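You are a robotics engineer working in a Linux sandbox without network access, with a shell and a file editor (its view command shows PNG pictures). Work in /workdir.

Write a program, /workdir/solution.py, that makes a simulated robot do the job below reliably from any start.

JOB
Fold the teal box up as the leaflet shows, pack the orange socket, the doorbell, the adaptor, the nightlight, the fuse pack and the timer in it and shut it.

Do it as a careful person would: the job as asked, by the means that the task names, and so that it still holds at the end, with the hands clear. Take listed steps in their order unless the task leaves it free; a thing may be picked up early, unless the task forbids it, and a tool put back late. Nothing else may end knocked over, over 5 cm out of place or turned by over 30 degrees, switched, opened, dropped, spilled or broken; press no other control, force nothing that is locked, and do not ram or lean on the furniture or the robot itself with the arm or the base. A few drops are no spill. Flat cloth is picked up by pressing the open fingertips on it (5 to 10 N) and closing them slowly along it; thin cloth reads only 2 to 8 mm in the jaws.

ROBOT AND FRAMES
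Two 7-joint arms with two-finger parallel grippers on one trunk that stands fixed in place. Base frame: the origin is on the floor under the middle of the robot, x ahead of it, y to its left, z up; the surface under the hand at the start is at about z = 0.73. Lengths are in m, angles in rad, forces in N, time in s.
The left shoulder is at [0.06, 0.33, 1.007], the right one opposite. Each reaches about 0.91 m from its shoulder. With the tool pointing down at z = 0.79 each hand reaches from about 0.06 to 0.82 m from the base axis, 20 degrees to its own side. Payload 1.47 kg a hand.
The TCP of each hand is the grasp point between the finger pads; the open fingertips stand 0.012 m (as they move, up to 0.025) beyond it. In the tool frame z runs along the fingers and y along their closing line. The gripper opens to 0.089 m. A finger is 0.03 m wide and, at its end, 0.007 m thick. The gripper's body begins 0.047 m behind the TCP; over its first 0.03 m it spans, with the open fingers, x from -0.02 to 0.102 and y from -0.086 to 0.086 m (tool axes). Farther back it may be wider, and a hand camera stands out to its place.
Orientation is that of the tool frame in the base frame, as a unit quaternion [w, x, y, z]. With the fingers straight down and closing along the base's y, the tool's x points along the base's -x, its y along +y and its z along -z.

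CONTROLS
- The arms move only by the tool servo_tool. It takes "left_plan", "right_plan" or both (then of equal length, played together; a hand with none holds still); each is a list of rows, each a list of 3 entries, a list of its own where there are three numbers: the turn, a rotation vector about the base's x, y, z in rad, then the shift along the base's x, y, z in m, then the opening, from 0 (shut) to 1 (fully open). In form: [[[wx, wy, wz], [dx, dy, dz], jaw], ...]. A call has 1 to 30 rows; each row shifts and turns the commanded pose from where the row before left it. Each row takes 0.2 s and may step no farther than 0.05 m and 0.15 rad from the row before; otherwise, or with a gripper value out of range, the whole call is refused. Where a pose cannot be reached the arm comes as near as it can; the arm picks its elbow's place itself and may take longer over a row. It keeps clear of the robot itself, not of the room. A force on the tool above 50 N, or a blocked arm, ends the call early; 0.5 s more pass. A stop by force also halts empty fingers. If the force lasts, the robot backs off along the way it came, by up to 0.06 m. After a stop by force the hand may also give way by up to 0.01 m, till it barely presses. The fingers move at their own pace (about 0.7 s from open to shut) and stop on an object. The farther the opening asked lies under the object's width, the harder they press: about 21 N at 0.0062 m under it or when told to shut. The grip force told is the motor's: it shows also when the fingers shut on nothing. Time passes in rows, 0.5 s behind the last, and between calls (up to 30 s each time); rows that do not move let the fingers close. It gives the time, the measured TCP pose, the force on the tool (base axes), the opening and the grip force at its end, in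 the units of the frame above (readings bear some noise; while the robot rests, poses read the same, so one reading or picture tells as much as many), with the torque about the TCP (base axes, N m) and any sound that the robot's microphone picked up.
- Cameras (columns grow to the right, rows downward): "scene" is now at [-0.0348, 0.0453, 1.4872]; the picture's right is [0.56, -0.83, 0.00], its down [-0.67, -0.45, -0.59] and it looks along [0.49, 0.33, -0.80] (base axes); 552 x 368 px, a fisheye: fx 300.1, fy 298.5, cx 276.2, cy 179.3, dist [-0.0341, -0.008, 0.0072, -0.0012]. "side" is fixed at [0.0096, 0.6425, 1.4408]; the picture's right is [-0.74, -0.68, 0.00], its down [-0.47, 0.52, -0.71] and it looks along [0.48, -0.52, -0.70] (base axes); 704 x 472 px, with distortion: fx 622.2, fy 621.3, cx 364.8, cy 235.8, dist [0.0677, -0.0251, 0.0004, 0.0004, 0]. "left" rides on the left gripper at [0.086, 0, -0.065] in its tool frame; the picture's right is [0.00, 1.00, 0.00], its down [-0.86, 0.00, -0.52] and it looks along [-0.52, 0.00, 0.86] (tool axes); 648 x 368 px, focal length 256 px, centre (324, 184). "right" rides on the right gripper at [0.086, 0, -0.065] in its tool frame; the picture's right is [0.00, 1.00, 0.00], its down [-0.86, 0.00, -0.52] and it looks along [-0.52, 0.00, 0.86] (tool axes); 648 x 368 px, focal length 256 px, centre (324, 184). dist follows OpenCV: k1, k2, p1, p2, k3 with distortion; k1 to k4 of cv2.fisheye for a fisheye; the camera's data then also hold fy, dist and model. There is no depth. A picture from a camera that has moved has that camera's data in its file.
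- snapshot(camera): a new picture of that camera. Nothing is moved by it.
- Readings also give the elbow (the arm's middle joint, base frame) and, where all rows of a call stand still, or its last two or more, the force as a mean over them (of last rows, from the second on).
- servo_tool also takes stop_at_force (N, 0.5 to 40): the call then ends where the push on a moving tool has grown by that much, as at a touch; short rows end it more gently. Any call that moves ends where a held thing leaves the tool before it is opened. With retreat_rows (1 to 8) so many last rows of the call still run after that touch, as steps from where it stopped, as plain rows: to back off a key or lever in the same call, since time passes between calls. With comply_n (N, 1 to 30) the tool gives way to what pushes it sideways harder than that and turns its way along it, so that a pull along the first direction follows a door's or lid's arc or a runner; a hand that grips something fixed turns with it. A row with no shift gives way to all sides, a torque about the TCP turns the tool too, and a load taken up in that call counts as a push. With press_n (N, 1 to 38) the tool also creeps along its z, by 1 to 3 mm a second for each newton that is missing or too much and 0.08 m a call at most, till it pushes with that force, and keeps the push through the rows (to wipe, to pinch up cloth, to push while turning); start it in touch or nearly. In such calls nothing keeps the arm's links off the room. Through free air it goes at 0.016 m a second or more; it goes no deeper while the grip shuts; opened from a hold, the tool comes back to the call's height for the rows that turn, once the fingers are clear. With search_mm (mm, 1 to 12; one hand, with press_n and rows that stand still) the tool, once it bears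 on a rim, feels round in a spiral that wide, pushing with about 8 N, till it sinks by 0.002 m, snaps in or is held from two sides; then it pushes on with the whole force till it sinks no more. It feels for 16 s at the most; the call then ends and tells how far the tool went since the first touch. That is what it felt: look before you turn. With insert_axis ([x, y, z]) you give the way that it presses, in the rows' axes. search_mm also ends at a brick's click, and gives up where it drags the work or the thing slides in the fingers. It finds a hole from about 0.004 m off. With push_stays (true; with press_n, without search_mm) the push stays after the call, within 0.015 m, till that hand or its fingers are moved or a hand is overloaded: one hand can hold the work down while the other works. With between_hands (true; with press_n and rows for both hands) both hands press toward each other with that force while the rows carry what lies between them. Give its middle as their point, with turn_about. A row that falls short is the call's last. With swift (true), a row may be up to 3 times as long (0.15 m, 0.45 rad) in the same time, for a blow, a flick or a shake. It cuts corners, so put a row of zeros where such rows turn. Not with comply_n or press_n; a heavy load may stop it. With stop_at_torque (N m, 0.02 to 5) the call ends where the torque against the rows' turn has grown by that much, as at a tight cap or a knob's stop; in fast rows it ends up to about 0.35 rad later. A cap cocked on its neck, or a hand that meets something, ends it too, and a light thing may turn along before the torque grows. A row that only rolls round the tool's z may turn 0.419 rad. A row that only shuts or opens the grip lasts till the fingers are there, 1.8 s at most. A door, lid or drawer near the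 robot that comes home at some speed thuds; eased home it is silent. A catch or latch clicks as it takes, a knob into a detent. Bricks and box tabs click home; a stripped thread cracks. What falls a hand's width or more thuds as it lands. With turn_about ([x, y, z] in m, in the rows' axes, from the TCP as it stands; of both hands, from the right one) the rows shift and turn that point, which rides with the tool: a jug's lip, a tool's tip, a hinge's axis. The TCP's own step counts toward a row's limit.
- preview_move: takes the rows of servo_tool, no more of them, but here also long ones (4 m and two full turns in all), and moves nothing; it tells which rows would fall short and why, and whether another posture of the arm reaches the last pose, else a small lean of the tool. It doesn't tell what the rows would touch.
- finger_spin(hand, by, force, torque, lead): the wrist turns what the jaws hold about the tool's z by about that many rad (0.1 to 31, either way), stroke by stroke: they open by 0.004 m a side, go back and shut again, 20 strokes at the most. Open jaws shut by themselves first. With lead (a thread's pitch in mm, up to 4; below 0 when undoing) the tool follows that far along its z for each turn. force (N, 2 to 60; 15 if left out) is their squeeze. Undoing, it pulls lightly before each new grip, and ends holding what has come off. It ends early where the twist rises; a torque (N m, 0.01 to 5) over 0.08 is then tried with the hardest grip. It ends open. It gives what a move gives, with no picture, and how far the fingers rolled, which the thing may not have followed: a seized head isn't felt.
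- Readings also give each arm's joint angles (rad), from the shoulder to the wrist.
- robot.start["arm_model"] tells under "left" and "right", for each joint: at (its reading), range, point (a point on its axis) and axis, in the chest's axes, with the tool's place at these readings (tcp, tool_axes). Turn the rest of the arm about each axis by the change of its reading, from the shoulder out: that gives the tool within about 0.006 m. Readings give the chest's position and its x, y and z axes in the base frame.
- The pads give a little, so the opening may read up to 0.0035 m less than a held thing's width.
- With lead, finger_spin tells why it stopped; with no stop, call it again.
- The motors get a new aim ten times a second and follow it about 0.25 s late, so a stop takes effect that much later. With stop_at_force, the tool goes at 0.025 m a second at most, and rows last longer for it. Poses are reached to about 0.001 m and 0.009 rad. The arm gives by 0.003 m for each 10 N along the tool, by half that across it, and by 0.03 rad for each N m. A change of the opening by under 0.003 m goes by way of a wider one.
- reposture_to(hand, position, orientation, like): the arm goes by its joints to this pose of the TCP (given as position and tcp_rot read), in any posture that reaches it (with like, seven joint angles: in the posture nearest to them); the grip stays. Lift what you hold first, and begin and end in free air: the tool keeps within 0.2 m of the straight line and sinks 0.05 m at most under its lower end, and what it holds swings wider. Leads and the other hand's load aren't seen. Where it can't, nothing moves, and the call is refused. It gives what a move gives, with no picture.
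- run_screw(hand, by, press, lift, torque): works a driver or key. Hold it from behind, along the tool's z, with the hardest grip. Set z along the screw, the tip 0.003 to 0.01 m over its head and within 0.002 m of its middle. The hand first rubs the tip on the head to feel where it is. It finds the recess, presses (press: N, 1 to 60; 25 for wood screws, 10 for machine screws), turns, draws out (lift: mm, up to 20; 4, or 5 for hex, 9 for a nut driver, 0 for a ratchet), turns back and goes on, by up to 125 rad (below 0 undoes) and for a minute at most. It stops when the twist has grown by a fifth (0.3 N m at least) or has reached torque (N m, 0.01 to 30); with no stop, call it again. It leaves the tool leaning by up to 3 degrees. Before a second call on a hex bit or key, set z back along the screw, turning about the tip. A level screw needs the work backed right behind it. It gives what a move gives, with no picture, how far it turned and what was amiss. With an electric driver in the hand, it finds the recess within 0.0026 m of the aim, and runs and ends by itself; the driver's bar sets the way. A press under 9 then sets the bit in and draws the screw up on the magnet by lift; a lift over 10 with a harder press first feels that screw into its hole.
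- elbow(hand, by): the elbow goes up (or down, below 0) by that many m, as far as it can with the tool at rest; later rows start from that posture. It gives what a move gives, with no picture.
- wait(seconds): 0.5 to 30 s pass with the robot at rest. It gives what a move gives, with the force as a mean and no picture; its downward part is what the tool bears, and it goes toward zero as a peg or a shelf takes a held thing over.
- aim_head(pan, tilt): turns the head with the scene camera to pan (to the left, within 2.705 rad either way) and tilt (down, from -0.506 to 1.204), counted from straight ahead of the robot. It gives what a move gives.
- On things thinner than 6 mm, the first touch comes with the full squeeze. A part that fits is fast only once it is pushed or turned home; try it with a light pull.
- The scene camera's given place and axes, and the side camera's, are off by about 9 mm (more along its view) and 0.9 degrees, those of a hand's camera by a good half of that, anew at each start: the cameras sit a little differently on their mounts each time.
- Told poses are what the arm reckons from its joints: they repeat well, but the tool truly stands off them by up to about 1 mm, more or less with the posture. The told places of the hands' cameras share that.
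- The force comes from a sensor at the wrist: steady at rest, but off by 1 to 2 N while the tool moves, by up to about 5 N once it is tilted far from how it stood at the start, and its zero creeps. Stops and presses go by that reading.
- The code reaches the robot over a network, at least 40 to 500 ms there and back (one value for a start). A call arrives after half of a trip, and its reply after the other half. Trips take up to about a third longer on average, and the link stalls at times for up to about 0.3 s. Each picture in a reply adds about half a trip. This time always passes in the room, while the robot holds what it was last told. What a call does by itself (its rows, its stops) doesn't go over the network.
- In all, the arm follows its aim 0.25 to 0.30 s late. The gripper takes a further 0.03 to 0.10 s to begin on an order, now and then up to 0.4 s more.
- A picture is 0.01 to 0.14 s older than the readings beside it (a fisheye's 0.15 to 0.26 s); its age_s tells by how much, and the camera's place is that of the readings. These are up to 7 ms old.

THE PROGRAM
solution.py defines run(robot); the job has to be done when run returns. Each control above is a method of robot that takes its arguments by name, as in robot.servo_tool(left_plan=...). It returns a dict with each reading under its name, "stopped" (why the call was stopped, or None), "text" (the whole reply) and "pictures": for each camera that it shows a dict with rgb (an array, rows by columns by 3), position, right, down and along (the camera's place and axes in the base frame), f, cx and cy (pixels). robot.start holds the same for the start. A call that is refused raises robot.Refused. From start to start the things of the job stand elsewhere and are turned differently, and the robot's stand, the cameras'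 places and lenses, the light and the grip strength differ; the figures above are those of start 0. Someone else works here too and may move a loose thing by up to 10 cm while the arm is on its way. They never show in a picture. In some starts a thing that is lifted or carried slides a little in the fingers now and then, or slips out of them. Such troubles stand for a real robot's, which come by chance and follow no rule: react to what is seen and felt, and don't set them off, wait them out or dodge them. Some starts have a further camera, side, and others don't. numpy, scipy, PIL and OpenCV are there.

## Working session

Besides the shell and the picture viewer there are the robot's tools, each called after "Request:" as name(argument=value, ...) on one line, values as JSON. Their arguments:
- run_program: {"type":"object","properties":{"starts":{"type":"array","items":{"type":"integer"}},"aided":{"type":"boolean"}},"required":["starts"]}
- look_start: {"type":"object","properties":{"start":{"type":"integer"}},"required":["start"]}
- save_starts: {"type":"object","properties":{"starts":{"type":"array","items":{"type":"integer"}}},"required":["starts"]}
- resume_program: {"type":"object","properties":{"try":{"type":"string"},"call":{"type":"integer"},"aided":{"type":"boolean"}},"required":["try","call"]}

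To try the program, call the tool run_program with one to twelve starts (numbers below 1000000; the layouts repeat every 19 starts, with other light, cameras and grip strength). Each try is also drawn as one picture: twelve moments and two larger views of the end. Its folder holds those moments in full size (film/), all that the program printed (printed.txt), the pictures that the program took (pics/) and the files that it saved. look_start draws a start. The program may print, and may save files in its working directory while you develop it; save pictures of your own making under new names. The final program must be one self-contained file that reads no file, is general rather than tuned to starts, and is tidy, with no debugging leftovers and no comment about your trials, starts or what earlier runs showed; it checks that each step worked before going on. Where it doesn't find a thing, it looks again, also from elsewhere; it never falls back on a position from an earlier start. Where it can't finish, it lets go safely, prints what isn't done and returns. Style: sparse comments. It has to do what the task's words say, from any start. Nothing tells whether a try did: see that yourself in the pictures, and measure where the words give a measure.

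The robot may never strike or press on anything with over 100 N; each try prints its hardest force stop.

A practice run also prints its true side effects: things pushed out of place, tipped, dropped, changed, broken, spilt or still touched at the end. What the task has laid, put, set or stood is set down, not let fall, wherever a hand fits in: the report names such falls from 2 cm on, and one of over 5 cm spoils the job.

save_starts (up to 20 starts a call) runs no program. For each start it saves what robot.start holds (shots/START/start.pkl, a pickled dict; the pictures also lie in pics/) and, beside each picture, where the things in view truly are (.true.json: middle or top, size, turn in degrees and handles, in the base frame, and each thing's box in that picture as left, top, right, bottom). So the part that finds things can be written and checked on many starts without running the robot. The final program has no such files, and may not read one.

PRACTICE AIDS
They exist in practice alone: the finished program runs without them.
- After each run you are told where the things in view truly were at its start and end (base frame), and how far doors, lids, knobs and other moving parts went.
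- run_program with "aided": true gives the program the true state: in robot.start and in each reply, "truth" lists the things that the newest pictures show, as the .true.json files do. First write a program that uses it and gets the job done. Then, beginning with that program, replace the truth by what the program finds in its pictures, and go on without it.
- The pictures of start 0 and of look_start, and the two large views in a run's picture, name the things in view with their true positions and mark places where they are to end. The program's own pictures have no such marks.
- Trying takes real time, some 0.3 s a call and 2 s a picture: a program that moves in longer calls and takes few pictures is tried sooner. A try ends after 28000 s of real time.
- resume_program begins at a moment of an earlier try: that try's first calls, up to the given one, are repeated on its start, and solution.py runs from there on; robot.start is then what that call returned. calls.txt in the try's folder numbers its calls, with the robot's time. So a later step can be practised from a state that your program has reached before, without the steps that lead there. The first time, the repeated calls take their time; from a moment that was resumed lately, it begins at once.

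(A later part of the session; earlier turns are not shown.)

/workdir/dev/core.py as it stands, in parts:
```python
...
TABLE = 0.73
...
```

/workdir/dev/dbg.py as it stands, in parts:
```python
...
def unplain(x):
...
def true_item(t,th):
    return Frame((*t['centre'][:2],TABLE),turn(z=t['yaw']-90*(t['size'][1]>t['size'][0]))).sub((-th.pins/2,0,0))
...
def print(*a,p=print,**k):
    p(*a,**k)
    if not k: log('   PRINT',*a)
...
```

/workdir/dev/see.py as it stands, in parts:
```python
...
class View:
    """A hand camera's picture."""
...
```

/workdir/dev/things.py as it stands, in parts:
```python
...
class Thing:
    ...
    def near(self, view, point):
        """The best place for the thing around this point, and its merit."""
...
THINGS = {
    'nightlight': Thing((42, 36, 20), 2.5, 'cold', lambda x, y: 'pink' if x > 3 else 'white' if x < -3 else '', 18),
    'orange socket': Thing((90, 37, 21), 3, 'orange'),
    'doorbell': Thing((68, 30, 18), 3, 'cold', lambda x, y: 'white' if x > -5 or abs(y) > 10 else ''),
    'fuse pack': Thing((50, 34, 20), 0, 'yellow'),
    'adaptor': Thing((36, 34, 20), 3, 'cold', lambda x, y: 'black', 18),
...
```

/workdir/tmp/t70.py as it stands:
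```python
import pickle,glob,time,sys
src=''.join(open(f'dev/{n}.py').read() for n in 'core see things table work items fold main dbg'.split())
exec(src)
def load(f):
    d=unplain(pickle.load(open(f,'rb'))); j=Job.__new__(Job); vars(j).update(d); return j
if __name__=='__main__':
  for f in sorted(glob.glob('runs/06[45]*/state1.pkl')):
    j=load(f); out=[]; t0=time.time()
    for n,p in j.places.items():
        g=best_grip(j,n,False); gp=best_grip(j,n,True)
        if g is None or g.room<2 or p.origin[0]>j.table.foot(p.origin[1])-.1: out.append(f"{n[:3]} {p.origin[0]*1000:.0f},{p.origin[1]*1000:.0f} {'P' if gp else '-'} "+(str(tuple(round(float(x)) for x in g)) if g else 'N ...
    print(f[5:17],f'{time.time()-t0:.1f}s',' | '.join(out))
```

View /workdir/tmp/a.png

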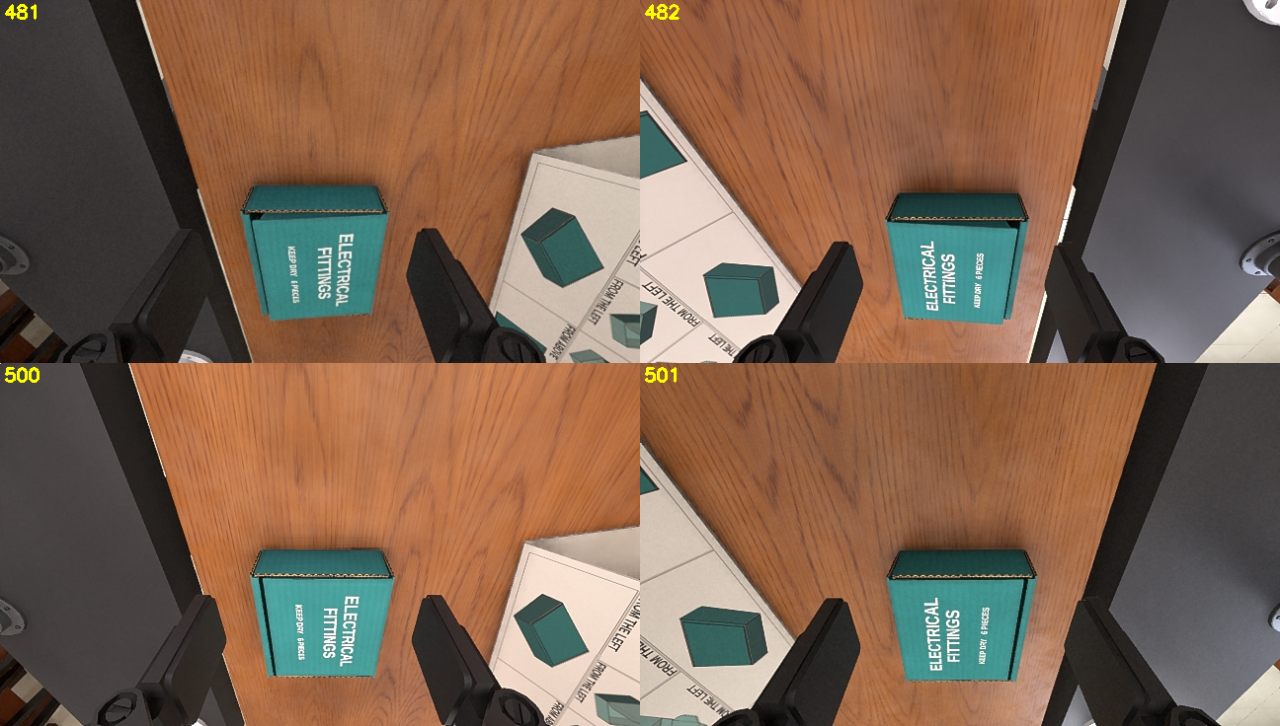

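```bash
cd /workdir && for d in runs/064* runs/065* runs/071*; do echo -n "${d:5} "; for n in nightlight 'orange socket' doorbell 'fuse pack' adaptor timer; do grep "spot $n True.*tray" $d/log.txt | head -1 | sed 's/.*tray//' | tr -d '[]' | awk '{printf "%6.1f %5.1f |",$1,$2}'; done; echo; done; sed -n '/^== 14/,/^== 15/p' runs/071_start148/log.txt | sed 's/ J\[[^]]*\]//g' | awk '/spot doorbell/{f=1} f{print} /spot fuse pack True.*tray/{exit}' | cut -c1-150 | head -34
```

```text
064_start118   38.1 -49.3 | -35.7 -48.7 |  -4.3  45.5 |
064_start119   38.9 -50.2 | -36.5 -50.2 |  28.2  42.0 |  -4.3  -0.2 | -62.3   4.9 |  58.1  10.2 |
064_start120   40.4 -51.3 | -38.0 -51.6 |  52.9  34.6 |  -4.0  -6.7 | -64.4   3.3 |  59.9   8.1 |
064_start121   40.8 -52.3 |  23.8 -12.2 |  -2.7  44.8 | -52.4  -2.6 | -63.6   3.9 |  55.1  -6.1 |
064_start122   41.6 -52.1 | -34.0 -51.5 |  -5.0  43.6 |  69.6   6.2 | -63.8   3.1 |  39.5  -7.9 |
064_start123   39.0 -51.7 | -36.8 -51.6 |  -5.5  44.7 |  -4.5  -0.8 | -63.7   3.0 |  59.2   8.4 |
064_start124   37.3 -51.5 | -36.3 -51.5 |  -4.1  42.9 |  -3.7  -9.9 |  61.7  12.9 |  -1.5   6.1 |
064_start125   38.7 -50.3 | -35.6 -50.7 |  -5.3  45.6 |  -5.1   0.8 | -63.5   3.7 |  59.2   9.5 |
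064_start126   38.9 -49.8 | -36.1 -49.7 |  -6.1  45.9 |  -5.8   2.4 | -66.1   4.9 |  54.5  11.1 |
064_start127   40.7 -51.6 | -34.4 -51.2 |  44.8  36.6 | -10.6  -3.1 | -48.2  38.1 | -12.2   9.7 |
064_start128 
064_start129   41.0 -50.8 |  17.6 -10.1 |  -5.5  44.4 |  -4.9  -1.2 | -64.5   5.0 |  56.8   9.2 |
065_start130   39.1 -51.2 | -38.2 -50.6 |  -6.1  45.2 |  -4.4   1.0 | -63.9   6.0 |  57.5  10.5 |
065_start131   40.4 -50.7 | -36.9 -49.9 |  -6.0  45.6 |  -3.9  -1.2 | -63.1   5.5 |  58.1  10.4 |
065_start132   41.3 -51.6 | -36.2 -50.3 |  -5.5  45.1 |  -4.6  -0.2 | -63.7   4.9 |  58.0   9.9 |
065_start133   38.2 -51.7 | -30.4 -50.6 |  -5.9  42.7 |  -4.3  -3.1 | -63.2   5.7 |  59.9  10.0 |
065_start134   40.7 -51.9 | -35.0 -51.7 |  -4.4  45.1 |  -2.8  -1.8 | -63.5   2.7 |  59.4   9.6 |
065_start135   40.5 -51.6 | -35.6 -49.7 |  -5.6  45.7 |  -3.1  -0.9 | -63.5   6.1 |  58.8   9.4 |
065_start136   42.3 -51.0 | -37.5 -49.6 |  -2.9  46.8 |  -2.7   0.0 | -64.1   6.2 |  60.7  10.5 |
065_start137   40.1 -51.6 | -34.9 -50.8 |  -5.9  44.3 |  -4.7  -3.7 | -63.9   3.4 |  60.2   9.3 |
065_start138   39.8 -51.5 | -36.9 -50.1 |  -5.0  44.5 |  -4.3   0.2 | -64.8   5.3 |  58.8   9.8 |
065_start139   39.9 -51.6 | -37.0 -50.4 |  -4.5  45.7 |  -4.4   0.1 | -63.9   5.0 |  58.9   9.4 |
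065_start140 
065_start141 
071_start142   39.5 -51.2 | -30.9 -50.9 |  -4.4  44.9 |  -3.4  -2.1 | -63.7   5.4 |  60.0   9.8 |
071_start143   39.5 -51.2 | -37.3 -50.5 |  -5.6  42.1 |  -4.2  -3.3 | -64.0   4.7 |  58.4   9.9 |
071_start144   41.6 -51.8 | -34.5 -50.6 |  -4.3  45.6 |  -4.2  -2.0 | -64.1   3.7 |  57.0   9.2 |
071_start145   38.7 -51.4 | -36.3 -50.4 |  -4.1  44.4 |  -4.0  -3.3 | -62.9   6.2 |  59.9   8.3 |
071_start146   40.6 -50.4 | -34.3 -50.5 |  -5.6  44.5 |  -3.8  -0.8 | -62.8   4.8 |  59.1  10.9 |
071_start147   37.1 -51.1 | -35.9 -50.0 |  -4.4  43.5 |  -4.0  -2.2 | -63.6   9.3 |  58.7   9.5 |
071_start148   42.1 -51.9 | -37.4 -51.4 |  -4.9  45.0 |  -3.9  -1.7 | -64.3   4.0 |  59.0   8.6 |
071_start149   40.5 -49.9 | -35.2 -50.0 |  -5.5  45.9 |  -3.5  -1.6 | -60.7   5.4 |  58.9  10.6 |
071_start150   41.2 -51.8 | -35.7 -51.0 |  -5.5  45.7 |  -4.4  -1.2 | -63.8   5.0 |  59.4   8.9 |
071_start151   40.8 -51.8 | -34.9 -51.5 |  -5.4  44.4 |  -4.1  -1.8 | -63.5   3.2 |  58.1   9.8 |
071_start159   40.6 -51.7 | -36.9 -50.0 |  -3.8  45.2 |  -2.4  -1.2 | -60.1   4.3 |  58.4  10.1 |
071_start160   38.5 -52.1 | -37.3 -50.9 |  -4.3  42.1 |  -4.4  -3.3 | -64.6   4.5 |  59.2   9.0 |
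   spot doorbell True [361.8 364.7] 103
[361 924] close_in:1101 |l [364.9 -16.4  67. ] e[-0.6 -0.3  0.6] F[ 1.  -0.2  0.1] g80.0
   spot adaptor False 
   spot doorbell True [362.4 364.7] 102
[363 927] grasp:1119 |l [366.  -16.3  48.5] e[ 0.5  0.4 -0.9] F[0.4 0.1 0. ] g80.0
[364 929] grasp:1120 |l [366.2 -17.   23.8] e[ 0.7 -0.3 -0.6] F[ 0.7 -0.6  0.1] g80.0
[365 931] grasp:1122 |l [366.3 -16.8  27.4] e[ 0.8 -0.1 -0.5] F[ 0.7 -0.1  0.3] g68.5
[367 938] carry:1168 |l [-4.2 45.3 95.5] e[ 0.8  0.8 -0.4] F[ 0.6 -0.2  0. ] g68.5
   fit 369 [342.9  -0.4] 89.8 sup((246), 305) 1s  fw=91 wt=87 iw=92 bw=38 l=9 lf=61 ls=90 llw=54 lfe=89 lbe=88 rs=89 rlw=56 rfe=89 rbe=89
[370 942] set_down:1175 |l [-5.1 44.2 58.4] e[-0.1 -0.3 -0.5] F[ 1.   0.1 -0.6] g68.5
[371 944] set_down:1176 |l [-5.1 44.6 29.2] e[0. 0. 0.] F[ 0.8 -0.4  0.9] g68.5 || touch
[372 946] set_down:1179 |l [-5.1 44.7 29.2] e[-0.   0.1  0. ] F[ 0.7  0.  -0.1] g72.0
[373 948] set_down:1180 |l [-5.4 44.8 57.1] e[-0.2  0.1 -0.1] F[ 0.8 -0.3 -0.1] g72.0
[374 950] pack:1369 |l [ -5.3  44.6 149.4] e[-0.1 -0.1 -0.6] F[0.8 0.2 0.3] g88.7
   fit 376 [342.8  -0.5] 89.8 sup((296), 330) 1s  fw=91 wt=87 iw=92 bw=37 l=9 lf=61 ls=91 llw=55 lfe=89 lbe=88 rs=89 rlw=56 rfe=89 rbe=89
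   spot doorbell True [297.7  -5.2] 90 tray[-4.9 45.   3. ]
[378 957] close_in:1101 |l [ 276.1 -101.1  152.3] e[ 0.7 -0.2  0.1] F[0.9 0.2 0.2] g46.0
   spot adaptor True [445.6 350.7] 90
   spot fuse pack True [445.  274.7] 0
[380 960] close_in:1101 |l [ 275.1 -100.8   74.1] e[-0.5  0.3 -0.1] F[ 0.7 -0.1  0. ] g46.0
   spot adaptor True [446. 351.] 90
   spot fuse pack True [445.3 274.8] 0
[382 962] grasp:1119 |l [ 275.9 -101.7   57.3] e[ 0.2 -0.3  0.1] F[ 0.9 -0.5  0.1] g46.0
[383 965] grasp:1120 |l [ 275.5 -101.6   32.3] e[-0.2 -0.2  0.1] F[ 0.9 -0.2 -0.3] g46.0
[384 966] grasp:1122 |l [ 275.5 -101.5   33.2] e[-0.2 -0.1 -0.2] F[ 0.8 -0.3 -0.3] g34.0
[387 978] carry:1168 |l [ -3.6  -0.6 101.2] e[ 0.4 -0.1 -0.2] F[ 0.9 -0.2 -0.4] g34.0
   fit 389 [342.7  -0.5] 89.8 sup((278), 315) 1s  fw=91 wt=87 iw=92 bw=37 l=9 lf=61 ls=91 llw=55 lfe=89 lbe=88 rs=89 rlw=56 rfe=89 rbe=90
[390 981] set_down:1175 |l [-3.6 -0.4 64.5] e[0.4 0.1 0.1] F[ 1.2  0.1 -0.4] g34.0
[391 984] set_down:1176 |l [-4.1 -0.2 35.6] e[0. 0. 0.] F[1.  0.1 1.2] g34.0 || touch
[392 985] set_down:1179 |l [-4.1 -0.2 35.6] e[0. 0. 0.] F[1.1 0.  0.1] g38.0
[393 987] set_down:1180 |l [-4.4  0.3 63.5] e[-0.2  0.5 -0.1] F[0.7 0.2 0.1] g38.0
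[394 989] pack:1369 |l [ -3.9  -0.4 149.7] e[ 0.3 -0.2 -0.3] F[0.9 0.4 0. ] g88.7
   fit 396 [342.8  -0.5] 89.7 sup((311), 355) 1s  fw=91 wt=87 iw=92 bw=38 l=8 lf=61 ls=90 llw=54 lfe=89 lbe=88 rs=89 rlw=56 rfe=89 rbe=90
   spot fuse pack True [344.5  -4.4] -0 tray[-3.9 -1.7  3. ]
```

```bash
cd /workdir && cat > tmp/t72.py <<'EOF'
exec(open('tmp/t70.py').read().split("if __name__")[0])
import collections
res=collections.defaultdict(list)
for f in sorted(glob.glob('runs/06[234]*/v*.pkl')):
    d=pickle.load(open(f,'rb'))
    if d['hand']!='left' or not d['truth'] or not d['places']: continue
    at=unplain(d['at'])['left']; h=(at.p[2]-TABLE)*1000
    if not 60<h<80 or at.axes[2,2]>-.99 or at.gap==0: continue
    m=d['mount']
    if len(m)<24: m=np.hstack([m.reshape(2,6),np.zeros((2,6))]).ravel()
    for n in THINGS:
        t=d['truth'].get(n)
        if not t or abs(t['centre'][2]-.74)>.0012: continue
        g=true_item(t,THINGS[n])
        if np.linalg.norm(g.origin[:2]-at.p[:2])>.008: continue
        v=View('left',{**d['pic'],'rgb':cv2.imdecode(d['pic']['rgb'],-1)},m)
        me,fr=THINGS[n].near(v,g.origin)
        if fr is None or me<.8: continue
        e=(fr.origin-g.origin)@at.axes*1000; across=abs(g.axes[:,0]@at.axes[:,0])<.5
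        res[n,bool(across)].append((*e[:2],np.sign(g.axes[:,1]@at.axes[:,0]+g.axes[:,0]@at.axes[:,0])))
        size=t['size']
        res[n,'size']=[size]
for k,v in sorted(res.items(),key=str):
    v=np.array(v); print(k,len(v),np.round(np.median(v,0),3) if k[1]!='size' else v*1000,v.std(0)[:2], v[:,0] if k==('doorbell',True) else '')
EOF
time python3 tmp/t72.py; for d in runs/071*; do echo -n "${d:5} "; grep -B12 'spot doorbell True.*tray' $d/log.txt | grep 'set_down' | head -1 | grep -o 'J\[.*\]'; done
```

```text
('adaptor', 'size') 1 [[34. 54. 20.]] [0. 0.] 
('adaptor', False) 62 [0.  0.1 0. ] [1.4 0.9] 
('doorbell', 'size') 1 [[68. 30. 20.]] [0. 0.] 
('doorbell', False) 16 [ 0.6 -0.4  1. ] [2.  0.8] 
('doorbell', True) 61 [ 0.4 -0.1  1. ] [1.2 0.8] [-0.9  0.7 -2.  -1.2 -0.   0.4  1.9 -1.1  1.7  0.6  2.7 -0.8  0.4 -0.1 -0.   0.2 -1.5  0.9  0.7 -0.4  0.4 -0.1  0.5  1.8  1.5 -0.8  0.4  0.7 -0.6 -0.4  1.9  1.6  0.9  1.4  1.5 -0.3  0.   1.4 -0.8  0.2 -0.  -3.5 -2.3 -0.3  0.3 -0.7  0.9  1.7  2.3
  1.4  1.9  2.6  1.2  0.4 -1.4  0.3  0.6 -0.4 -0.4  2.1  0.9]
('fuse pack', 'size') 1 [[34. 50. 20.]] [0. 0.] 
('fuse pack', False) 56 [ 0.1 -0.1  1. ] [1.3 0.8] 
('fuse pack', True) 14 [-0.2 -0.4  1. ] [1.3 1. ] 
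('nightlight', 'size') 1 [[36. 60. 20.]] [0. 0.] 
('nightlight', False) 69 [-0.3 -0.  -1. ] [1.3 0.9] 
('orange socket', 'size') 1 [[90. 37. 21.]] [0. 0.] 
('orange socket', False) 72 [-0.2 -0.1  1. ] [1.3 0.7] 
('timer', 'size') 1 [[44. 62. 21.]] [0. 0.] 
('timer', False) 76 [ 0.  -0.2  1. ] [1.4 0.9] 
071_start142 J[ 49  12   1 136  -1  32  51]
071_start143 J[  57   11   -7  136    3   32 -132]
071_start144 J[  8  15  42 136 -18  34  64]
071_start145 J[  42   11    8  136   -3   32 -127]
071_start146 J[ 23   8  31 142  -8  30  61]
071_start147 J[  55   11   -4  136    1   32 -130]
071_start148 J[ 28   9  26 141  -8  31  60]
071_start149 J[  38   10   15  139   -5   31 -124]
071_start150 J[   7   16   43  136  -19   34 -115]
071_start151 J[ 32  12  18 137  -7  32  56]
071_start159 J[ 39  12  12 137  -5  32  54]
071_start160 J[  31   12   19  136   -7   33 -125]
real	0m45.405s
user	0m35.616s
sys	0m2.108s
```

```bash
cd /workdir && sed -n '/^== 9/,/^== 10/p' runs/071_start144/log.txt | sed 's/ J\[[^]]*\]//g' | sed 's/ |r .*g\([0-9.]*\)/ rg\1/' | cut -c1-130 | grep -v -E 'let_go|put_back' | head -64; grep -B3 '^== 9' runs/071_start144/log.txt | grep fit; sed -n '/^== 16/,$p' runs/071_start160/log.txt | cut -c1-250 | head -12;  for d in runs/065* runs/071*; do grep ' fit ' $d/log.txt | tail -1 | grep -o 'bw=[0-9/]* l=[0-9/]*' | tr '\n' ';'; done
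```

```text
== 9 fold and lock the front wall call 199 t 402
[202 413] hold_side:1534 |l [  0.7 207.6  83.5] e[0.7 0.9 0.5] F[-0.3  0.9 -1. ] g0.0 rg40.0
[203 415] hold_side:1536 |l [  0.3 206.3  24.7] e[ 0.3 -0.4  0.7] F[-0.3  1.2 -1.2] g0.0 rg40.0
[204 417] hold_side:1537 rg2.7
[205 419] roll_front:1556 rg2.7
[206 420] roll_front:1557 |l [ -0.2 188.1  24.6] e[-0.2  2.  -0.1] F[-0.8  4.9 -1.2] g0.0
[207 423] roll_front:1558 |l [  0.4 161.6  71.8] e[ 0.4  0.6 -0.1] F[-0.6  3.8 -2.7] g0.0 rg4.0
[208 426] roll_front:1563 |l [  0.7  73.9 104.2] e[0.7 0.6 0.3] F[0.3 3.4 0.2] g0.0
[209 428] roll_front:1564 |l [ 0.8 38.1 82.8] e[0.8 0.3 2.6] F[-0.5  4.   3.9] g0.0
[210 430] roll_front:1565 |l [ 0.9 64.2 81.6] e[ 0.9 -1.7  2.6] F[0.  0.7 3.3] g56.8
[211 432] roll_front:1566 |l [ 1.  65.7 68.9] e[ 1.  -1.3  2.3] F[0.4 0.6 3.5] g56.8
[212 433] roll_front:1567 |l [ 0.9 58.5 60.1] e[ 0.9 -2.5  4. ] F[ 0.4 -0.1  5.8] g39.3
[213 435] pinch_front:1584 |l [ 0.4 62.5 34.7] e[ 0.4 -2.5  3.2] F[ 0.4 -1.3  3.2] g32.8
[214 438] pinch_front:1585 |l [ 0.7 65.3 34.4] e[ 0.7 -0.2  1.4] F[0.  0.6 2.7] g20.8
[215 439] pinch_front:1587 |l [ 0.4 65.9 34.8] e[ 0.4 -0.6  0.8] F[0.2 0.5 1.8] g20.0
[216 441] pinch_front:1587 |l [ 0.2 67.3 35.1] e[ 0.2 -0.2  0.1] F[ 0.8 -0.3  0.6] g16.8
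[217 442] pinch_front:1587 |l [ 0.  68.1 36.1] e[ 0.  -0.4  0.1] F[ 0.9 -0.6 -1. ] g14.7
[218 444] pinch_front:1587 |l [ 0.5 69.1 36.5] e[ 0.5 -0.4 -0.4] F[-0.  -1.1 -1.6] g13.5
   PRINT Trouble while trying to fold and lock the front wall: the inner wall does not close against the front wall
[226 460] front_locked:1624 |l [  0.5  99.7 141.2] e[ 0.5 -0.3 -0.8] F[ 0.1  0.6 -0.6] g88.7 rg88.7
   fit 228 [457.   -1.4] 1.2 sup((390), 404) 2s  fw=90 wt=87 iw=92 ls=90 lfe=89 lbe=98 rs=89 rfe=89 rbe=98
   NOT DONE
[230 467] take_front:1645 |l [-0.6 71.6 85.8] e[-0.6  0.1  0.9] F[ 0.   0.3 -0.5] g40.5
[231 470] take_front:1646 |l [-0.  71.1 40.6] e[-0.  -0.4 -0.2] F[-0.2  0.2 -0.2] g9.2
[232 474] fold_front:1607 |l [-0.3 70.1 46.6] e[-0.3  0.3 -0.2] F[-0.3  0.6  0.1] g9.5
[233 476] fold_front:1611 |l [ 1.8 68.8 40.7] e[ 1.8 -1.   7.9] F[-3.2  4.3 16. ] g9.5 || heard: click, click
[234 479] fold_front:1612 |l [ 1.5 68.8 40.6] e[ 1.5 -1.   7.8] F[ 0.   0.5 -0.6] g17.5
[235 480] fold_front:1614 |l [ 1.5 68.8 40.6] e[ 1.5 -1.   7.8] F[-0.1  0.4 -0.3] g39.5
[236 482] fold_front:1615 |l [ 0.4 69.7 92.9] e[ 0.4 -0.1 -0.1] F[ 0.3  0.9 -0.6] g39.5
[237 483] fold_front:1614 rg40.0
[238 484] fold_front:1615 rg40.0
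[239 486] fold_front:1617 |l [-0.1 70.7 86.1] e[-0.1  0.2 -0.2] F[-0.1  0.6 -0.3] g0.0
[240 488] fold_front:1618 |l [ 1.3 69.1 76.8] e[0. 0. 0.] F[-0.9  1.3  3. ] g0.0 || touch
[242 493] front_locked:1624 |l [ -1.6 101.  141.6] e[-1.6  1.  -0.4] F[ 0.   0.7 -0.2] g88.7 rg88.7
   fit 244 [458.2  -3.5] 1.1 sup((378), 400) 2s  fw=90 wt=87 iw=92 ls=90 lfe=89 lbe=97 rs=90 rfe=89 rbe=97
== 10 fold the back wall up call 244 t 493
   fit 199 [456.8   0. ] 1.1 sup((259), 291) 1s  ls=81 lfe=76 lbe=96 rs=83 rfe=77 rbe=96
== 16 tuck the flap in call 449 t 1009
[453 1024] tuck_flap:1832 |l [ 48.6 122.6 209.7] e[0.7 0.7 0.1] F[-0.  -0.4 -0.1] g0.0 J[ 61 -45  -1 171 -39  26 -89] |r [  0.3 -56.1 116.6] e[0.3 0.9 0.3] F[ 0.3  0.2 -0.7] g88.8 J[ 18  44  19  80   9  93 124]
[455 1029] tuck_flap:1835 |r [ -0.4 -52.7  66. ] e[-0.4 -0.   1.4] F[0.1 0.4 1.8] g80.8 J[ 19  44  18  87   8  82 122]
[456 1036] tuck_flap:1836 |l [  7.4  73.5 100.1] e[ 0.1  2.1 -0.5] F[-0.9  3.   0. ] g0.0 J[120 -15 -78 154 -82  11 -61]
[457 1038] tuck_flap:1838 |l [ 6.9 76.6 83.1] e[-0.4  1.8 -0.1] F[0.2 2.9 0.7] g0.0 J[125   5 -84 154 -80  -7 -56] |r [ -0.8 -51.6  63.2] e[-0.8 -1.5  1.4] F[ 0.4 -3.6  1.3] g78.8 J[ 20  39  18  95   7  74 122]
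[458 1042] tuck_flap:1840 |l [  7.4 106.5 139.3] e[ 0.1  0.2 -0.4] F[ 0.3 -0.4  0.3] g0.0 J[ 145   36 -107  145 -109  -38  -13]
[459 1043] tuck_flap:1841 |l [  1.1  56.  151.9] e[0. 0. 0.] F[ 0.2 -0.5  0. ] g0.0 J[ 105   49  -82  109 -125  -69    5] || left hand out of reach, approached as far as the arm can: row 4 (row 4: the arm would meet the other arm; short by 0.009 m an
   PRINT Trouble while trying to tuck the flap in: the left hand cannot reach its place
[460 1045] let_go:1030 |r [  0.1 -50.1  61.5] e[ 0.1  0.  -0.3] F[-0.1 -0.2 -0.9] g86.4 J[ 20  39  18  95   7  74 122]
[461 1046] let_go:1031 |r [ -0.7 -73.4  99.9] e[-0.7 -0.1 -0.5] F[-0.1  0.1 -0.9] g86.4 J[ 19  39  17  87   7  81 123]
[462 1048] let_go:1032 |r [ -0.5 -73.  179.8] e[-0.5  0.3 -0.2] F[ 0.1  0.1 -1.1] g86.4 J[ 19  33  18  83   8  91 124]
[463 1050] let_go:1030 |l [  1.3  56.1 152. ] e[0.2 0.1 0.1] F[ 0.3 -0.6  0.2] g8.0 J[ 105   49  -82  109 -125  -69    5]
bw=87 l=93;bw=88 l=92;bw=88 l=92;bw=87 l=93;bw=88 l=92;bw=88 l=92;bw=88 l=93;bw=88 l=92;bw=88 l=92;bw=88 l=92;bw=87 l=93;bw=88 l=92;bw=88 l=92;bw=88 l=92;bw=88 l=92;bw=88 l=92;bw=87 l=89;bw=87 l=93;bw=87 l=93;bw=87 l=93;bw=88 l=93;bw=87 l=92;
```

```bash
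cd /workdir && ls dev && wc -l dev/*.py && cat dev/items.py
```

```text
L
cam.py
core.py
dbg.py
e1.py
e2.py
ed.py
final
fold.py
ghost.py
items.py
lg
lib0.py
lid.py
lid_old.py
main.py
mk
s1.py
see.py
show.py
table.py
things.py
v.py
work.py
    14 dev/cam.py
   272 dev/core.py
   180 dev/dbg.py
    14 dev/e1.py
    11 dev/e2.py
     4 dev/ed.py
   450 dev/fold.py
    21 dev/ghost.py
   364 dev/items.py
    92 dev/lib0.py
   188 dev/lid.py
   139 dev/lid_old.py
    41 dev/main.py
   196 dev/s1.py
   302 dev/see.py
    23 dev/show.py
    50 dev/table.py
   151 dev/things.py
    21 dev/v.py
   253 dev/work.py
  2786 total


Grip = namedtuple('Grip', 'az lean tilt spare rise shift room', defaults=(0, 0, 0))

# Where the middle of each body goes (u, v, yaw), how the jaws take it, and from how far it is pushed there.
SLOTS = {'nightlight': (41, -50, 0, 0, 27),
         'orange socket': (-36, -49.5, 0, 0, 27),
         'doorbell': (-5, 44.5, 0, 90, 0),
         'fuse pack': (-4, -0.5, 90, 0, 0),
         'adaptor': (-63, 4, 0, 0, 0),
         'timer': (59, 10, 180, 0, 0)}


def span_of(thing, grip):
    return thing.length if grip.az % 180 else thing.width


def hand_at(thing, frame, grip, spare=None):
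    """The hand's pose on a thing: open by `spare` mm more than it needs, or else gripping."""
    span = span_of(thing, grip)
    low = 16 * sin(abs(grip.lean)) + (span / 2 + 15) * sin(abs(grip.tilt))
    axes = turn(z=grip.az) @ aim(0, grip.lean, grip.tilt)
    return frame.pose((0, 0, max(9, 4 + low) + grip.rise), axes, span + (spare or 0), (grip.shift, 0, 0), spare is None)


def obstacles(job, but):
    things = [frame.point(job.things[name].shell) for name, frame in job.places.items() if name != but]
    walls = [job.card.frames[name].point(panel.rim) for name, panel in PANELS.items()]
    points = np.vstack([job.table.leaflet, *things, *walls])
    return points[points[:, 2] > TABLE + 0.008]


def best_grip(job, name, to_pack, missed=()):
    """The best grip on the thing where it lies, or None. To pack it, it has to lie flat and the hand to stand upright."""
    thing, frame, points = job.things[name], job.places[name], obstacles(job, name)
    tight = job.in_tray(frame.origin)
    least = -4 * (not thing.flat) if tight else 2 if to_pack else -9
    spares = (12,) if to_pack and not tight and name not in job.fallen else (12, 6)
    if to_pack:
        grips = [Grip(SLOTS[name][3] + az, 0, 0, spare) for az in (0, 180) for spare in spares if thing.flat]
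    elif thing.flat:
        grips = [Grip(az, lean, tilt, spare) for az in range(0, 360, 180 if thing.pins or thing.length > 70 else 90)
                 for lean in (0, -12, 12, -24, 24, -36) for tilt in (0, -10, 10) for spare in spares]
    else:
        grips = [Grip(az, lean, tilt, spare, rise) for az in range(0, 360, 180 if thing.length > 70 else 90)
                 for lean in (0, -15, 15) for tilt in (0, -10, 10) for spare in (18, 8)
                 for rise in np.arange(0, max(thing.height - 19, 1), 14)]
    grips = [grip for grip in grips if not (grip.tilt and thing.flat and span_of(thing, grip) > 50)]
    if not to_pack and (tight or frame.origin[0] > job.table.foot(frame.origin[1]) - 0.06):
        grips = [grip._replace(shift=shift) for grip in grips for shift in (0, -10, 10)]
    ranked = []
    for grip in grips:
        pose = hand_at(thing, frame, grip, grip.spare)
        room = clearance(pose, points)
        if (room > least and within_reach('left', pose) and within_reach('left', drawn_back(pose, 120))
                and job.table.clear(pose, 120)):
            cost = abs(grip.lean) + 4 * abs(grip.tilt) + abs(angles_of('left', pose)[0] + 20) / 20 + 2 * grip.rise
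            cost += (0 if thing.flat else span_of(thing, grip)) + 40 * max(0, 2 - room) + 3 * abs(grip.shift)
            cost += 60 * sum((grip.az - old.az) % 180 == 0 and grip.rise == old.rise for old in missed)
            ranked.append((cost - 2 * min(room, 12) - 1.5 * grip.spare, grip._replace(room=room)))
    return min(ranked)[1] if ranked else None


def close_in(job, name, grip, looks):
    """Brings the open hand over the thing, looking at it on the way. Tells whether it still lies as it did."""
    for back in (120, 42)[:looks]:
        last = job.places[name]
        pose = drawn_back(hand_at(job.things[name], last, grip, grip.spare), back)
        job.travel(left=job.way_to(pose, 150) if back > 42 else pose)
        if not job.things[name].flat:
            return True
        if not job.spot_close(name, job.view('left')):
            job.look_again(name)
            return False
        thing, now = job.things[name], job.places[name]
        if not thing.pins and cos(now.yaw - last.yaw) < 0:
            now = job.places[name] = now.sub((0, 0, 0), turn(z=180))
        if np.linalg.norm(now.origin - last.origin) > 0.012 or cos(now.yaw - last.yaw) < cos(12):
            return False
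    return clearance(hand_at(thing, now, grip, grip.spare), obstacles(job, name)) > min(grip.room - 3, 0)


def grasp(job, name, grip):
    """Lowers the hand and shuts it. A fallen thing is taken as it comes, and may prove not to lie flat."""
    thing, frame, fallen = job.things[name], job.places[name], name in job.fallen
    pose, span = hand_at(thing, frame, grip, grip.spare), span_of(thing, grip)
    job.move(left=[drawn_back(pose, back) for back in ((40, 25) if thing.flat else (100, 70))], step=15, rest=0)
    touched = job.move(left=pose, stop_at_force=5)
    if fallen or not touched:
        job.move(left=raised(job.at['left'], 4)._replace(gap=0.) if touched else hand_at(thing, frame, grip), rest=3)
        fits = not touched and span - 5.5 < job.gap('left') < span + 3.5
        if (fits or fallen) and job.grasps('left', 14, FULL_GAP):
            if not (fits and thing.flat):
                held = job.gap('left') + 3
                job.things[name] = thing.toppled(*((held, thing.width) if grip.az % 180 else (thing.length, held)), 38)
            return True
        job.jaws(left=pose.gap)
    job.move(left=drawn_back(pose, 45), step=15)
    return False


def take(job, name, to_pack):
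    """Picks the thing up and gives the grip, or None if no such grip takes it from where it lies."""
    missed = []
    for attempt in range(6):
        grip = best_grip(job, name, to_pack, missed)
        if grip is None or attempt and grip.room < 0 and job.things[name].flat:
            return None
        if close_in(job, name, grip, 1 if attempt in (3, 5) else 2):
            if grasp(job, name, grip):
                return grip
            missed.append(grip)
            if not job.things[name].flat:
                job.look_again(name)


def carry(job, name, pose, height):
    """Takes the held thing there over the bare table, round the other things where it can."""
    way = job.way_to(pose, height)
    leg = len(way) - 1 if job.in_tray(way[0].p) else 1
    start, end = way[leg - 1], way[leg]
    grid, tall = PLAN[::4, ::4].reshape(-1, 3), obstacles(job, name)
    x, y, _ = grid.T
    inner = (x > max(0.3, job.table.edge + 0.05)) & (y < 0.47) & (y > min(start.p[1], end.p[1]) - 0.03)
    turns = np.vstack([(start.p + end.p) / 2, grid[inner & job.on_table(grid)]])
    turns[:, 2] = turns[0, 2]
    tall, cost = KDTree(tall[tall[:, 2] > TABLE + 0.07, :2]), 0
    for point in (start.p, end.p):
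        passed = np.linspace(point, turns, 16)
        risk = np.clip((job.things[name].length / 2 + 20 - job.room_around(name, passed)) / 25, 0, 1)
        risk += np.maximum(0.125 - tall.query(passed[..., :2])[0], 0) * 200
        cost += np.linalg.norm(turns - point, axis=1) * (1 + 6 * risk.mean(0))
    middle = Pose(turns[cost.argmin()], aim(*(angles_of('left', start) + angles_of('left', end)) / 2), 0.)
    if cost.argmin() and within_reach('left', middle) and not job.in_tray(end.p):
        way.insert(leg, middle)
    job.travel(left=way)


def set_down(job, name, grip, frame):
    """Lowers the held thing till it touches and lets go, unless it has met something well above its place."""
    thing = job.things[name]
    pose = hand_at(thing, frame, grip)
    job.move(left=raised(pose, 28 if thing.flat else 55), step=15, rest=0)
    job.move(left=raised(pose, -4), stop_at_force=4)
    if job.at['left'].p[2] > pose.p[2] + 0.013 and thing.flat:
        return False
    job.jaws(left=span_of(thing, grip) + 4)
    job.move(left=drawn_back(job.at['left'], 28), step=15, rest=0)
    job.places[name] = frame
    return True


def in_the_way(job, points):
    """Whether any of the points lies where the blank is, or where it will slide and be folded."""
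    corners = [job.box.point([(u, v, 0) for u in (-150, 150) for v in (-330, 205)]),
               folding_place(job.table).point([(u, v, 0) for u in (-330, 330) for v in (-400, 225)])]
    zone = cv2.convexHull(np.vstack(corners)[:, :2].astype(np.float32))
    return any(cv2.pointPolygonTest(zone, tuple(p[:2]), False) > 0 for p in points)


def free_spot(job, name, grip):
    """A place out of the way of the folding, with room around it for the fingers."""
    thing, points, start = job.things[name], obstacles(job, name), job.places[name].origin
    points = points[points[:, 1] > 0.1]
    room = cv2.distanceTransform(job.table.bare, cv2.DIST_L2, 3) * 0.005
    x, y = PLAN[..., 0], PLAN[..., 1]
    usable = (y > 0.27) & (y < 0.46) & (x > max(0.3, job.table.edge + 0.05)) & (x < 0.72) & (room > 0.02)
    upright = Grip(SLOTS[name][3] + grip.az // 180 * 180, 0, 0, 12)
    ranked = [(-99, None)]
    for point in PLAN[::3, ::3][usable[::3, ::3]]:
        for az in (0, -45, -90, 45) if thing.flat else (0,):
            frame = Frame(point, turn(z=az - grip.az))
            poses, shell = [hand_at(thing, frame, g, 12) for g in (grip, upright)], frame.point(thing.shell[::3])
            if not (within_reach('left', poses[0]) and np.linalg.norm(wrist_of('left', poses[1])) > 0.25):
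                continue
            if in_the_way(job, shell - (0, 0.012, 0)):
                continue
            apart = np.linalg.norm(shell[:, None] - points[::2], axis=2).min() * 1000
            worth = min(apart - 8, 30, *(clearance(pose, points) + 10 for pose in poses))
            ranked.append((worth - 40 * np.linalg.norm(point - start) - 300 * max(0, point[1] - 0.42), frame))
    worth, frame = likeliest(ranked)
    if worth < -5:
        raise Failed(f'there is no room to put the {name} aside')
    return frame


def put_aside(job, name, grip=None):
    """Sets the thing down on a free spot; a toppled one on the slant, so that it sinks onto a broad face."""
    grip = grip or take(job, name, False)
    if grip is None:
        return
    thing, height = job.things[name], (job.at['left'].p[2] - TABLE) * 1000
    grip = grip._replace(tilt=0) if thing.flat else Grip(grip.az, 0, -45, 12)
    for attempt in range(3):
        goal = free_spot(job, name, grip)
        carry(job, name, raised(hand_at(thing, goal, grip), 35 if thing.flat else 55),
              height + (75 if job.in_tray(job.at['left'].p, 50) else 38))
        if set_down(job, name, grip, goal):
            return job.look_again(name)
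        job.table.bare[np.linalg.norm(PLAN - goal.origin, axis=2) < 0.04] = 0
    raise Failed(f'the {name} could not be put aside')


def shove(job, name):
    """Pushes a thing that the jaws can't get round out from between the others. Tells whether there was a way."""
    thing, frame, points = job.things[name], job.places[name], obstacles(job, name)
    ranked = [(-99, None)]
    for az, by, turned in product(range(0, 360, 90), (25, 40, 55), (90, -90)):
        along = frame.sub((0, 0, 0), turn(z=az))
        behind = along.local(frame.point(thing.shell))[:, 0].min() - 11
        way = [along.pose((behind + x, 0, 7), aim(turned)) for x in (-6, by, by - 5)]
        passed = [frame.carried(along, along.sub((x, 0, 0))) for x in (by / 4, by / 2, by)]
        x, y, _ = passed[-1].origin
        if (job.table.edge + 0.05 < x < max(0.68, frame.origin[0]) and y < 0.47 and clearance(way[0], points) > 0
                and all(within_reach('left', pose) and job.table.clear(pose, 80) for pose in way)):
            room = max(clearance(hand_at(thing, passed[-1], Grip(a, 0, 0, 12), 12), points) for a in (0, 180))
            hit = min(0, *(job.room_around(name, place.point(thing.shell)).min() for place in passed))
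            awkward = abs(angles_of('left', way[0])[0] + 20) / 90
            ranked.append((min(room, 8) + 2 * hit - by / 20 - awkward, (way, passed[-1])))
    merit, plan = likeliest(ranked)
    if merit < -20:
        return False
    way, job.places[name] = plan
    job.travel(left=job.way_to(raised(way[0], 50), 80))
    if not job.move(left=way[0], stop_at_force=4):
        job.move(left=way[1:], stop_at_force=8)
    job.look_again(name)
    return True


def make_room(job, name):
    """Puts the thing aside or, if it is hemmed in, a neighbour that is easier to grip."""
    grips = {other: (best_grip(job, other, False), apart) for other, apart in job.neighbours(name).items()}
    ease, other = max((min(grip.room, 2) - 10 * apart if grip else -99, other) for other, (grip, apart) in grips.items())
    if ease > -1 or job.in_tray(job.places[name].origin) or not shove(job, name):
        handle(job, put_aside, other)


def handle(job, action, name):
    try:
        action(job, name)
    except Slipped:
        job.fallen.add(name)
        job.things[name] = THINGS[name]
        job.places[name] = Frame.on_table(*job.at['left'].p[:2], job.places[name].yaw)
        job.look_again(name)


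def misplaced(job):
    """The things that lie in the way, or can't be packed from where they lie."""
    return [name for name, frame in job.places.items()
            if best_grip(job, name, True) is None or in_the_way(job, frame.point(job.things[name].shell))]


def clear_space(job):
    def ease(name):
        grip = best_grip(job, name, False)
        return min(grip.room, 2) if grip else -99, job.places[name].origin[1]
    for attempt in range(10):
        names = misplaced(job)
        if not names:
            return
        make_room(job, max(names, key=ease))


def space_cleared(job):
    return not misplaced(job)


def choose_slot(job, name, grip, blocked):
    """The thing's slot in the box's frame and its push: near its own if there is room, else elsewhere, at need on top."""
    def room(frame):
        pose = hand_at(thing, frame, grip, 4)
        return min(thing.beside(frame, lying).min(), clearance(pose, around)) if within_reach('left', pose) else -99

    def room_on_top(frame):
        feet = frame.point([(x * thing.length, y * thing.width, 0) for x in (-0.25, 0.25) for y in (-0.25, 0.25)])
        borne = np.any([job.things[other].beside(job.places[other], feet) < 0 for other in job.packed], 0).all()
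        above = lying[lying[:, 2] > frame.origin[2] + 0.002]
        pose = hand_at(thing, frame, grip, 4)
        return min(thing.beside(frame, above).min(initial=9), clearance(pose, around)) if borne else -99

    def options(z, turns=(0, 90, 180, 270), span=200, step=3):
        judge, front, cost = (room, 60, 0) if z == CARD else (room_on_top, 35, 4)
        for turned in turns:
            low, high = np.sort(thing.shell @ turn(z=turned).T, 0)[[0, -1]]
            for x, y in product(np.arange(max(-81 - low[0], u - span), min(81.5 - high[0], u + span), step),
                                np.arange(max(-63 - low[1], v - span), min(front - high[1], v + span), step)):
                tried = any(np.linalg.norm(np.subtract(place, (x, y, z))) < 5 * len(blocked) - 5 for place in blocked)
                space = 0 if tried else judge(job.box.sub((x, y, z), turn(z=turned)))
                if space > 1:
                    yield min(space, 5) - cost - np.hypot(x - u, y - v) / 20, ((x, y, z), turned, 0)
    thing, (u, v, yaw, _, push) = THINGS[name], SLOTS[name]
    if not job.packed:
        return (u, v, CARD), yaw, push
    around = obstacles(job, name)
    around = around[np.linalg.norm(around - job.box.origin, axis=1) < 0.25]
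    lying = np.vstack([job.places[other].point(points) for other in job.packed
                       for points in (job.things[other].top, job.things[other].shell)])
    own = job.box.sub((u, v, CARD), turn(z=yaw))
    if push and len(blocked) < 2 and min(room(own.sub((0, push, 0))), thing.beside(own, lying).min()) > -1.5:
        return (u, v, CARD), yaw, push
    ranked = list(options(CARD, [yaw], 6, 1)) or [*options(CARD), *options(UPPER_LAYER)]
    if not ranked:
        raise Failed(f'there is no room in the box for the {name}')
    return likeliest(ranked)[1]


def push_home(job, name, slot, by):
    thing, axes = THINGS[name], job.at['left'].axes

    def finger(off, z):
        return slot.pose((thing.pins / 4, thing.width / 2 + 12 + off, z), slot.axes.T @ axes)
    job.move(left=[finger(by + 7, 37)] * 2 + [finger(by + 7, 9)], step=15)
    job.move(left=finger(0, 9), step=5)
    job.move(left=[finger(5, 11), finger(5, 35)], step=15, rest=0)


def pack(job, name, blocked):
    """Notes the thing as packed if it is then seen in its slot, and the slot as blocked if it doesn't go down."""
    thing, grip = THINGS[name], take(job, name, True)
    if grip is None:
        return make_room(job, name) if best_grip(job, name, False) or not job.in_tray(job.places[name].origin) else None
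    if not job.things[name].flat:
        return put_aside(job, name, grip)
    place, yaw, push = choose_slot(job, name, grip, blocked)
    above = hand_at(thing, job.box.sub(place, turn(z=yaw)).sub((0, push, 68 - place[2])), grip)
    carry(job, name, above, 70 + (job.places[name].origin[2] - TABLE) * 1000)
    job.measure({})
    slot, box = job.box.sub(place, turn(z=yaw)), job.box
    if not set_down(job, name, grip, slot.sub((0, push, 0))):
        blocked.append(place)
        job.put_back('left')
        return job.look_again(name)
    if push:
        push_home(job, name, slot, push)
    views = job.views_from(left=job.lifted('left', 150)._replace(gap=FULL_GAP))
    job.measure({}, views=views + [job.view('right')])
    slot = job.places[name] = slot.carried(box, job.box)
    if not job.spot(name, views, close=True):
        job.fallen.add(name)
        job.look_again(name)
    if job.things[name].flat and thing.beside(slot, job.places[name].point(thing.shell)).max() < 6:
        job.packed.append(name)


def lets_lid_pass(job, name):
    u, v, z = job.box.local(job.places[name].point(job.things[name].shell)).T
    return abs(u).max() < 85 and abs(v).max() < 66 and z.max() < 48


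def pack_all(job):
    job.travel(right=job.box.pose((-270, 20, 200), aim(180), FULL_GAP))
    for name in SLOTS:
        blocked = []
        for attempt in range(10):
            if name in job.packed:
                break
            handle(job, partial(pack, blocked=blocked), name)
            may_stay = attempt > 4 and lets_lid_pass(job, name) or attempt == 9 and job.in_tray(job.places[name].origin)
            if may_stay and name not in job.packed:
                job.packed.append(name)
        if name not in job.packed:
            raise Failed(f'the {name} could not be packed')
```

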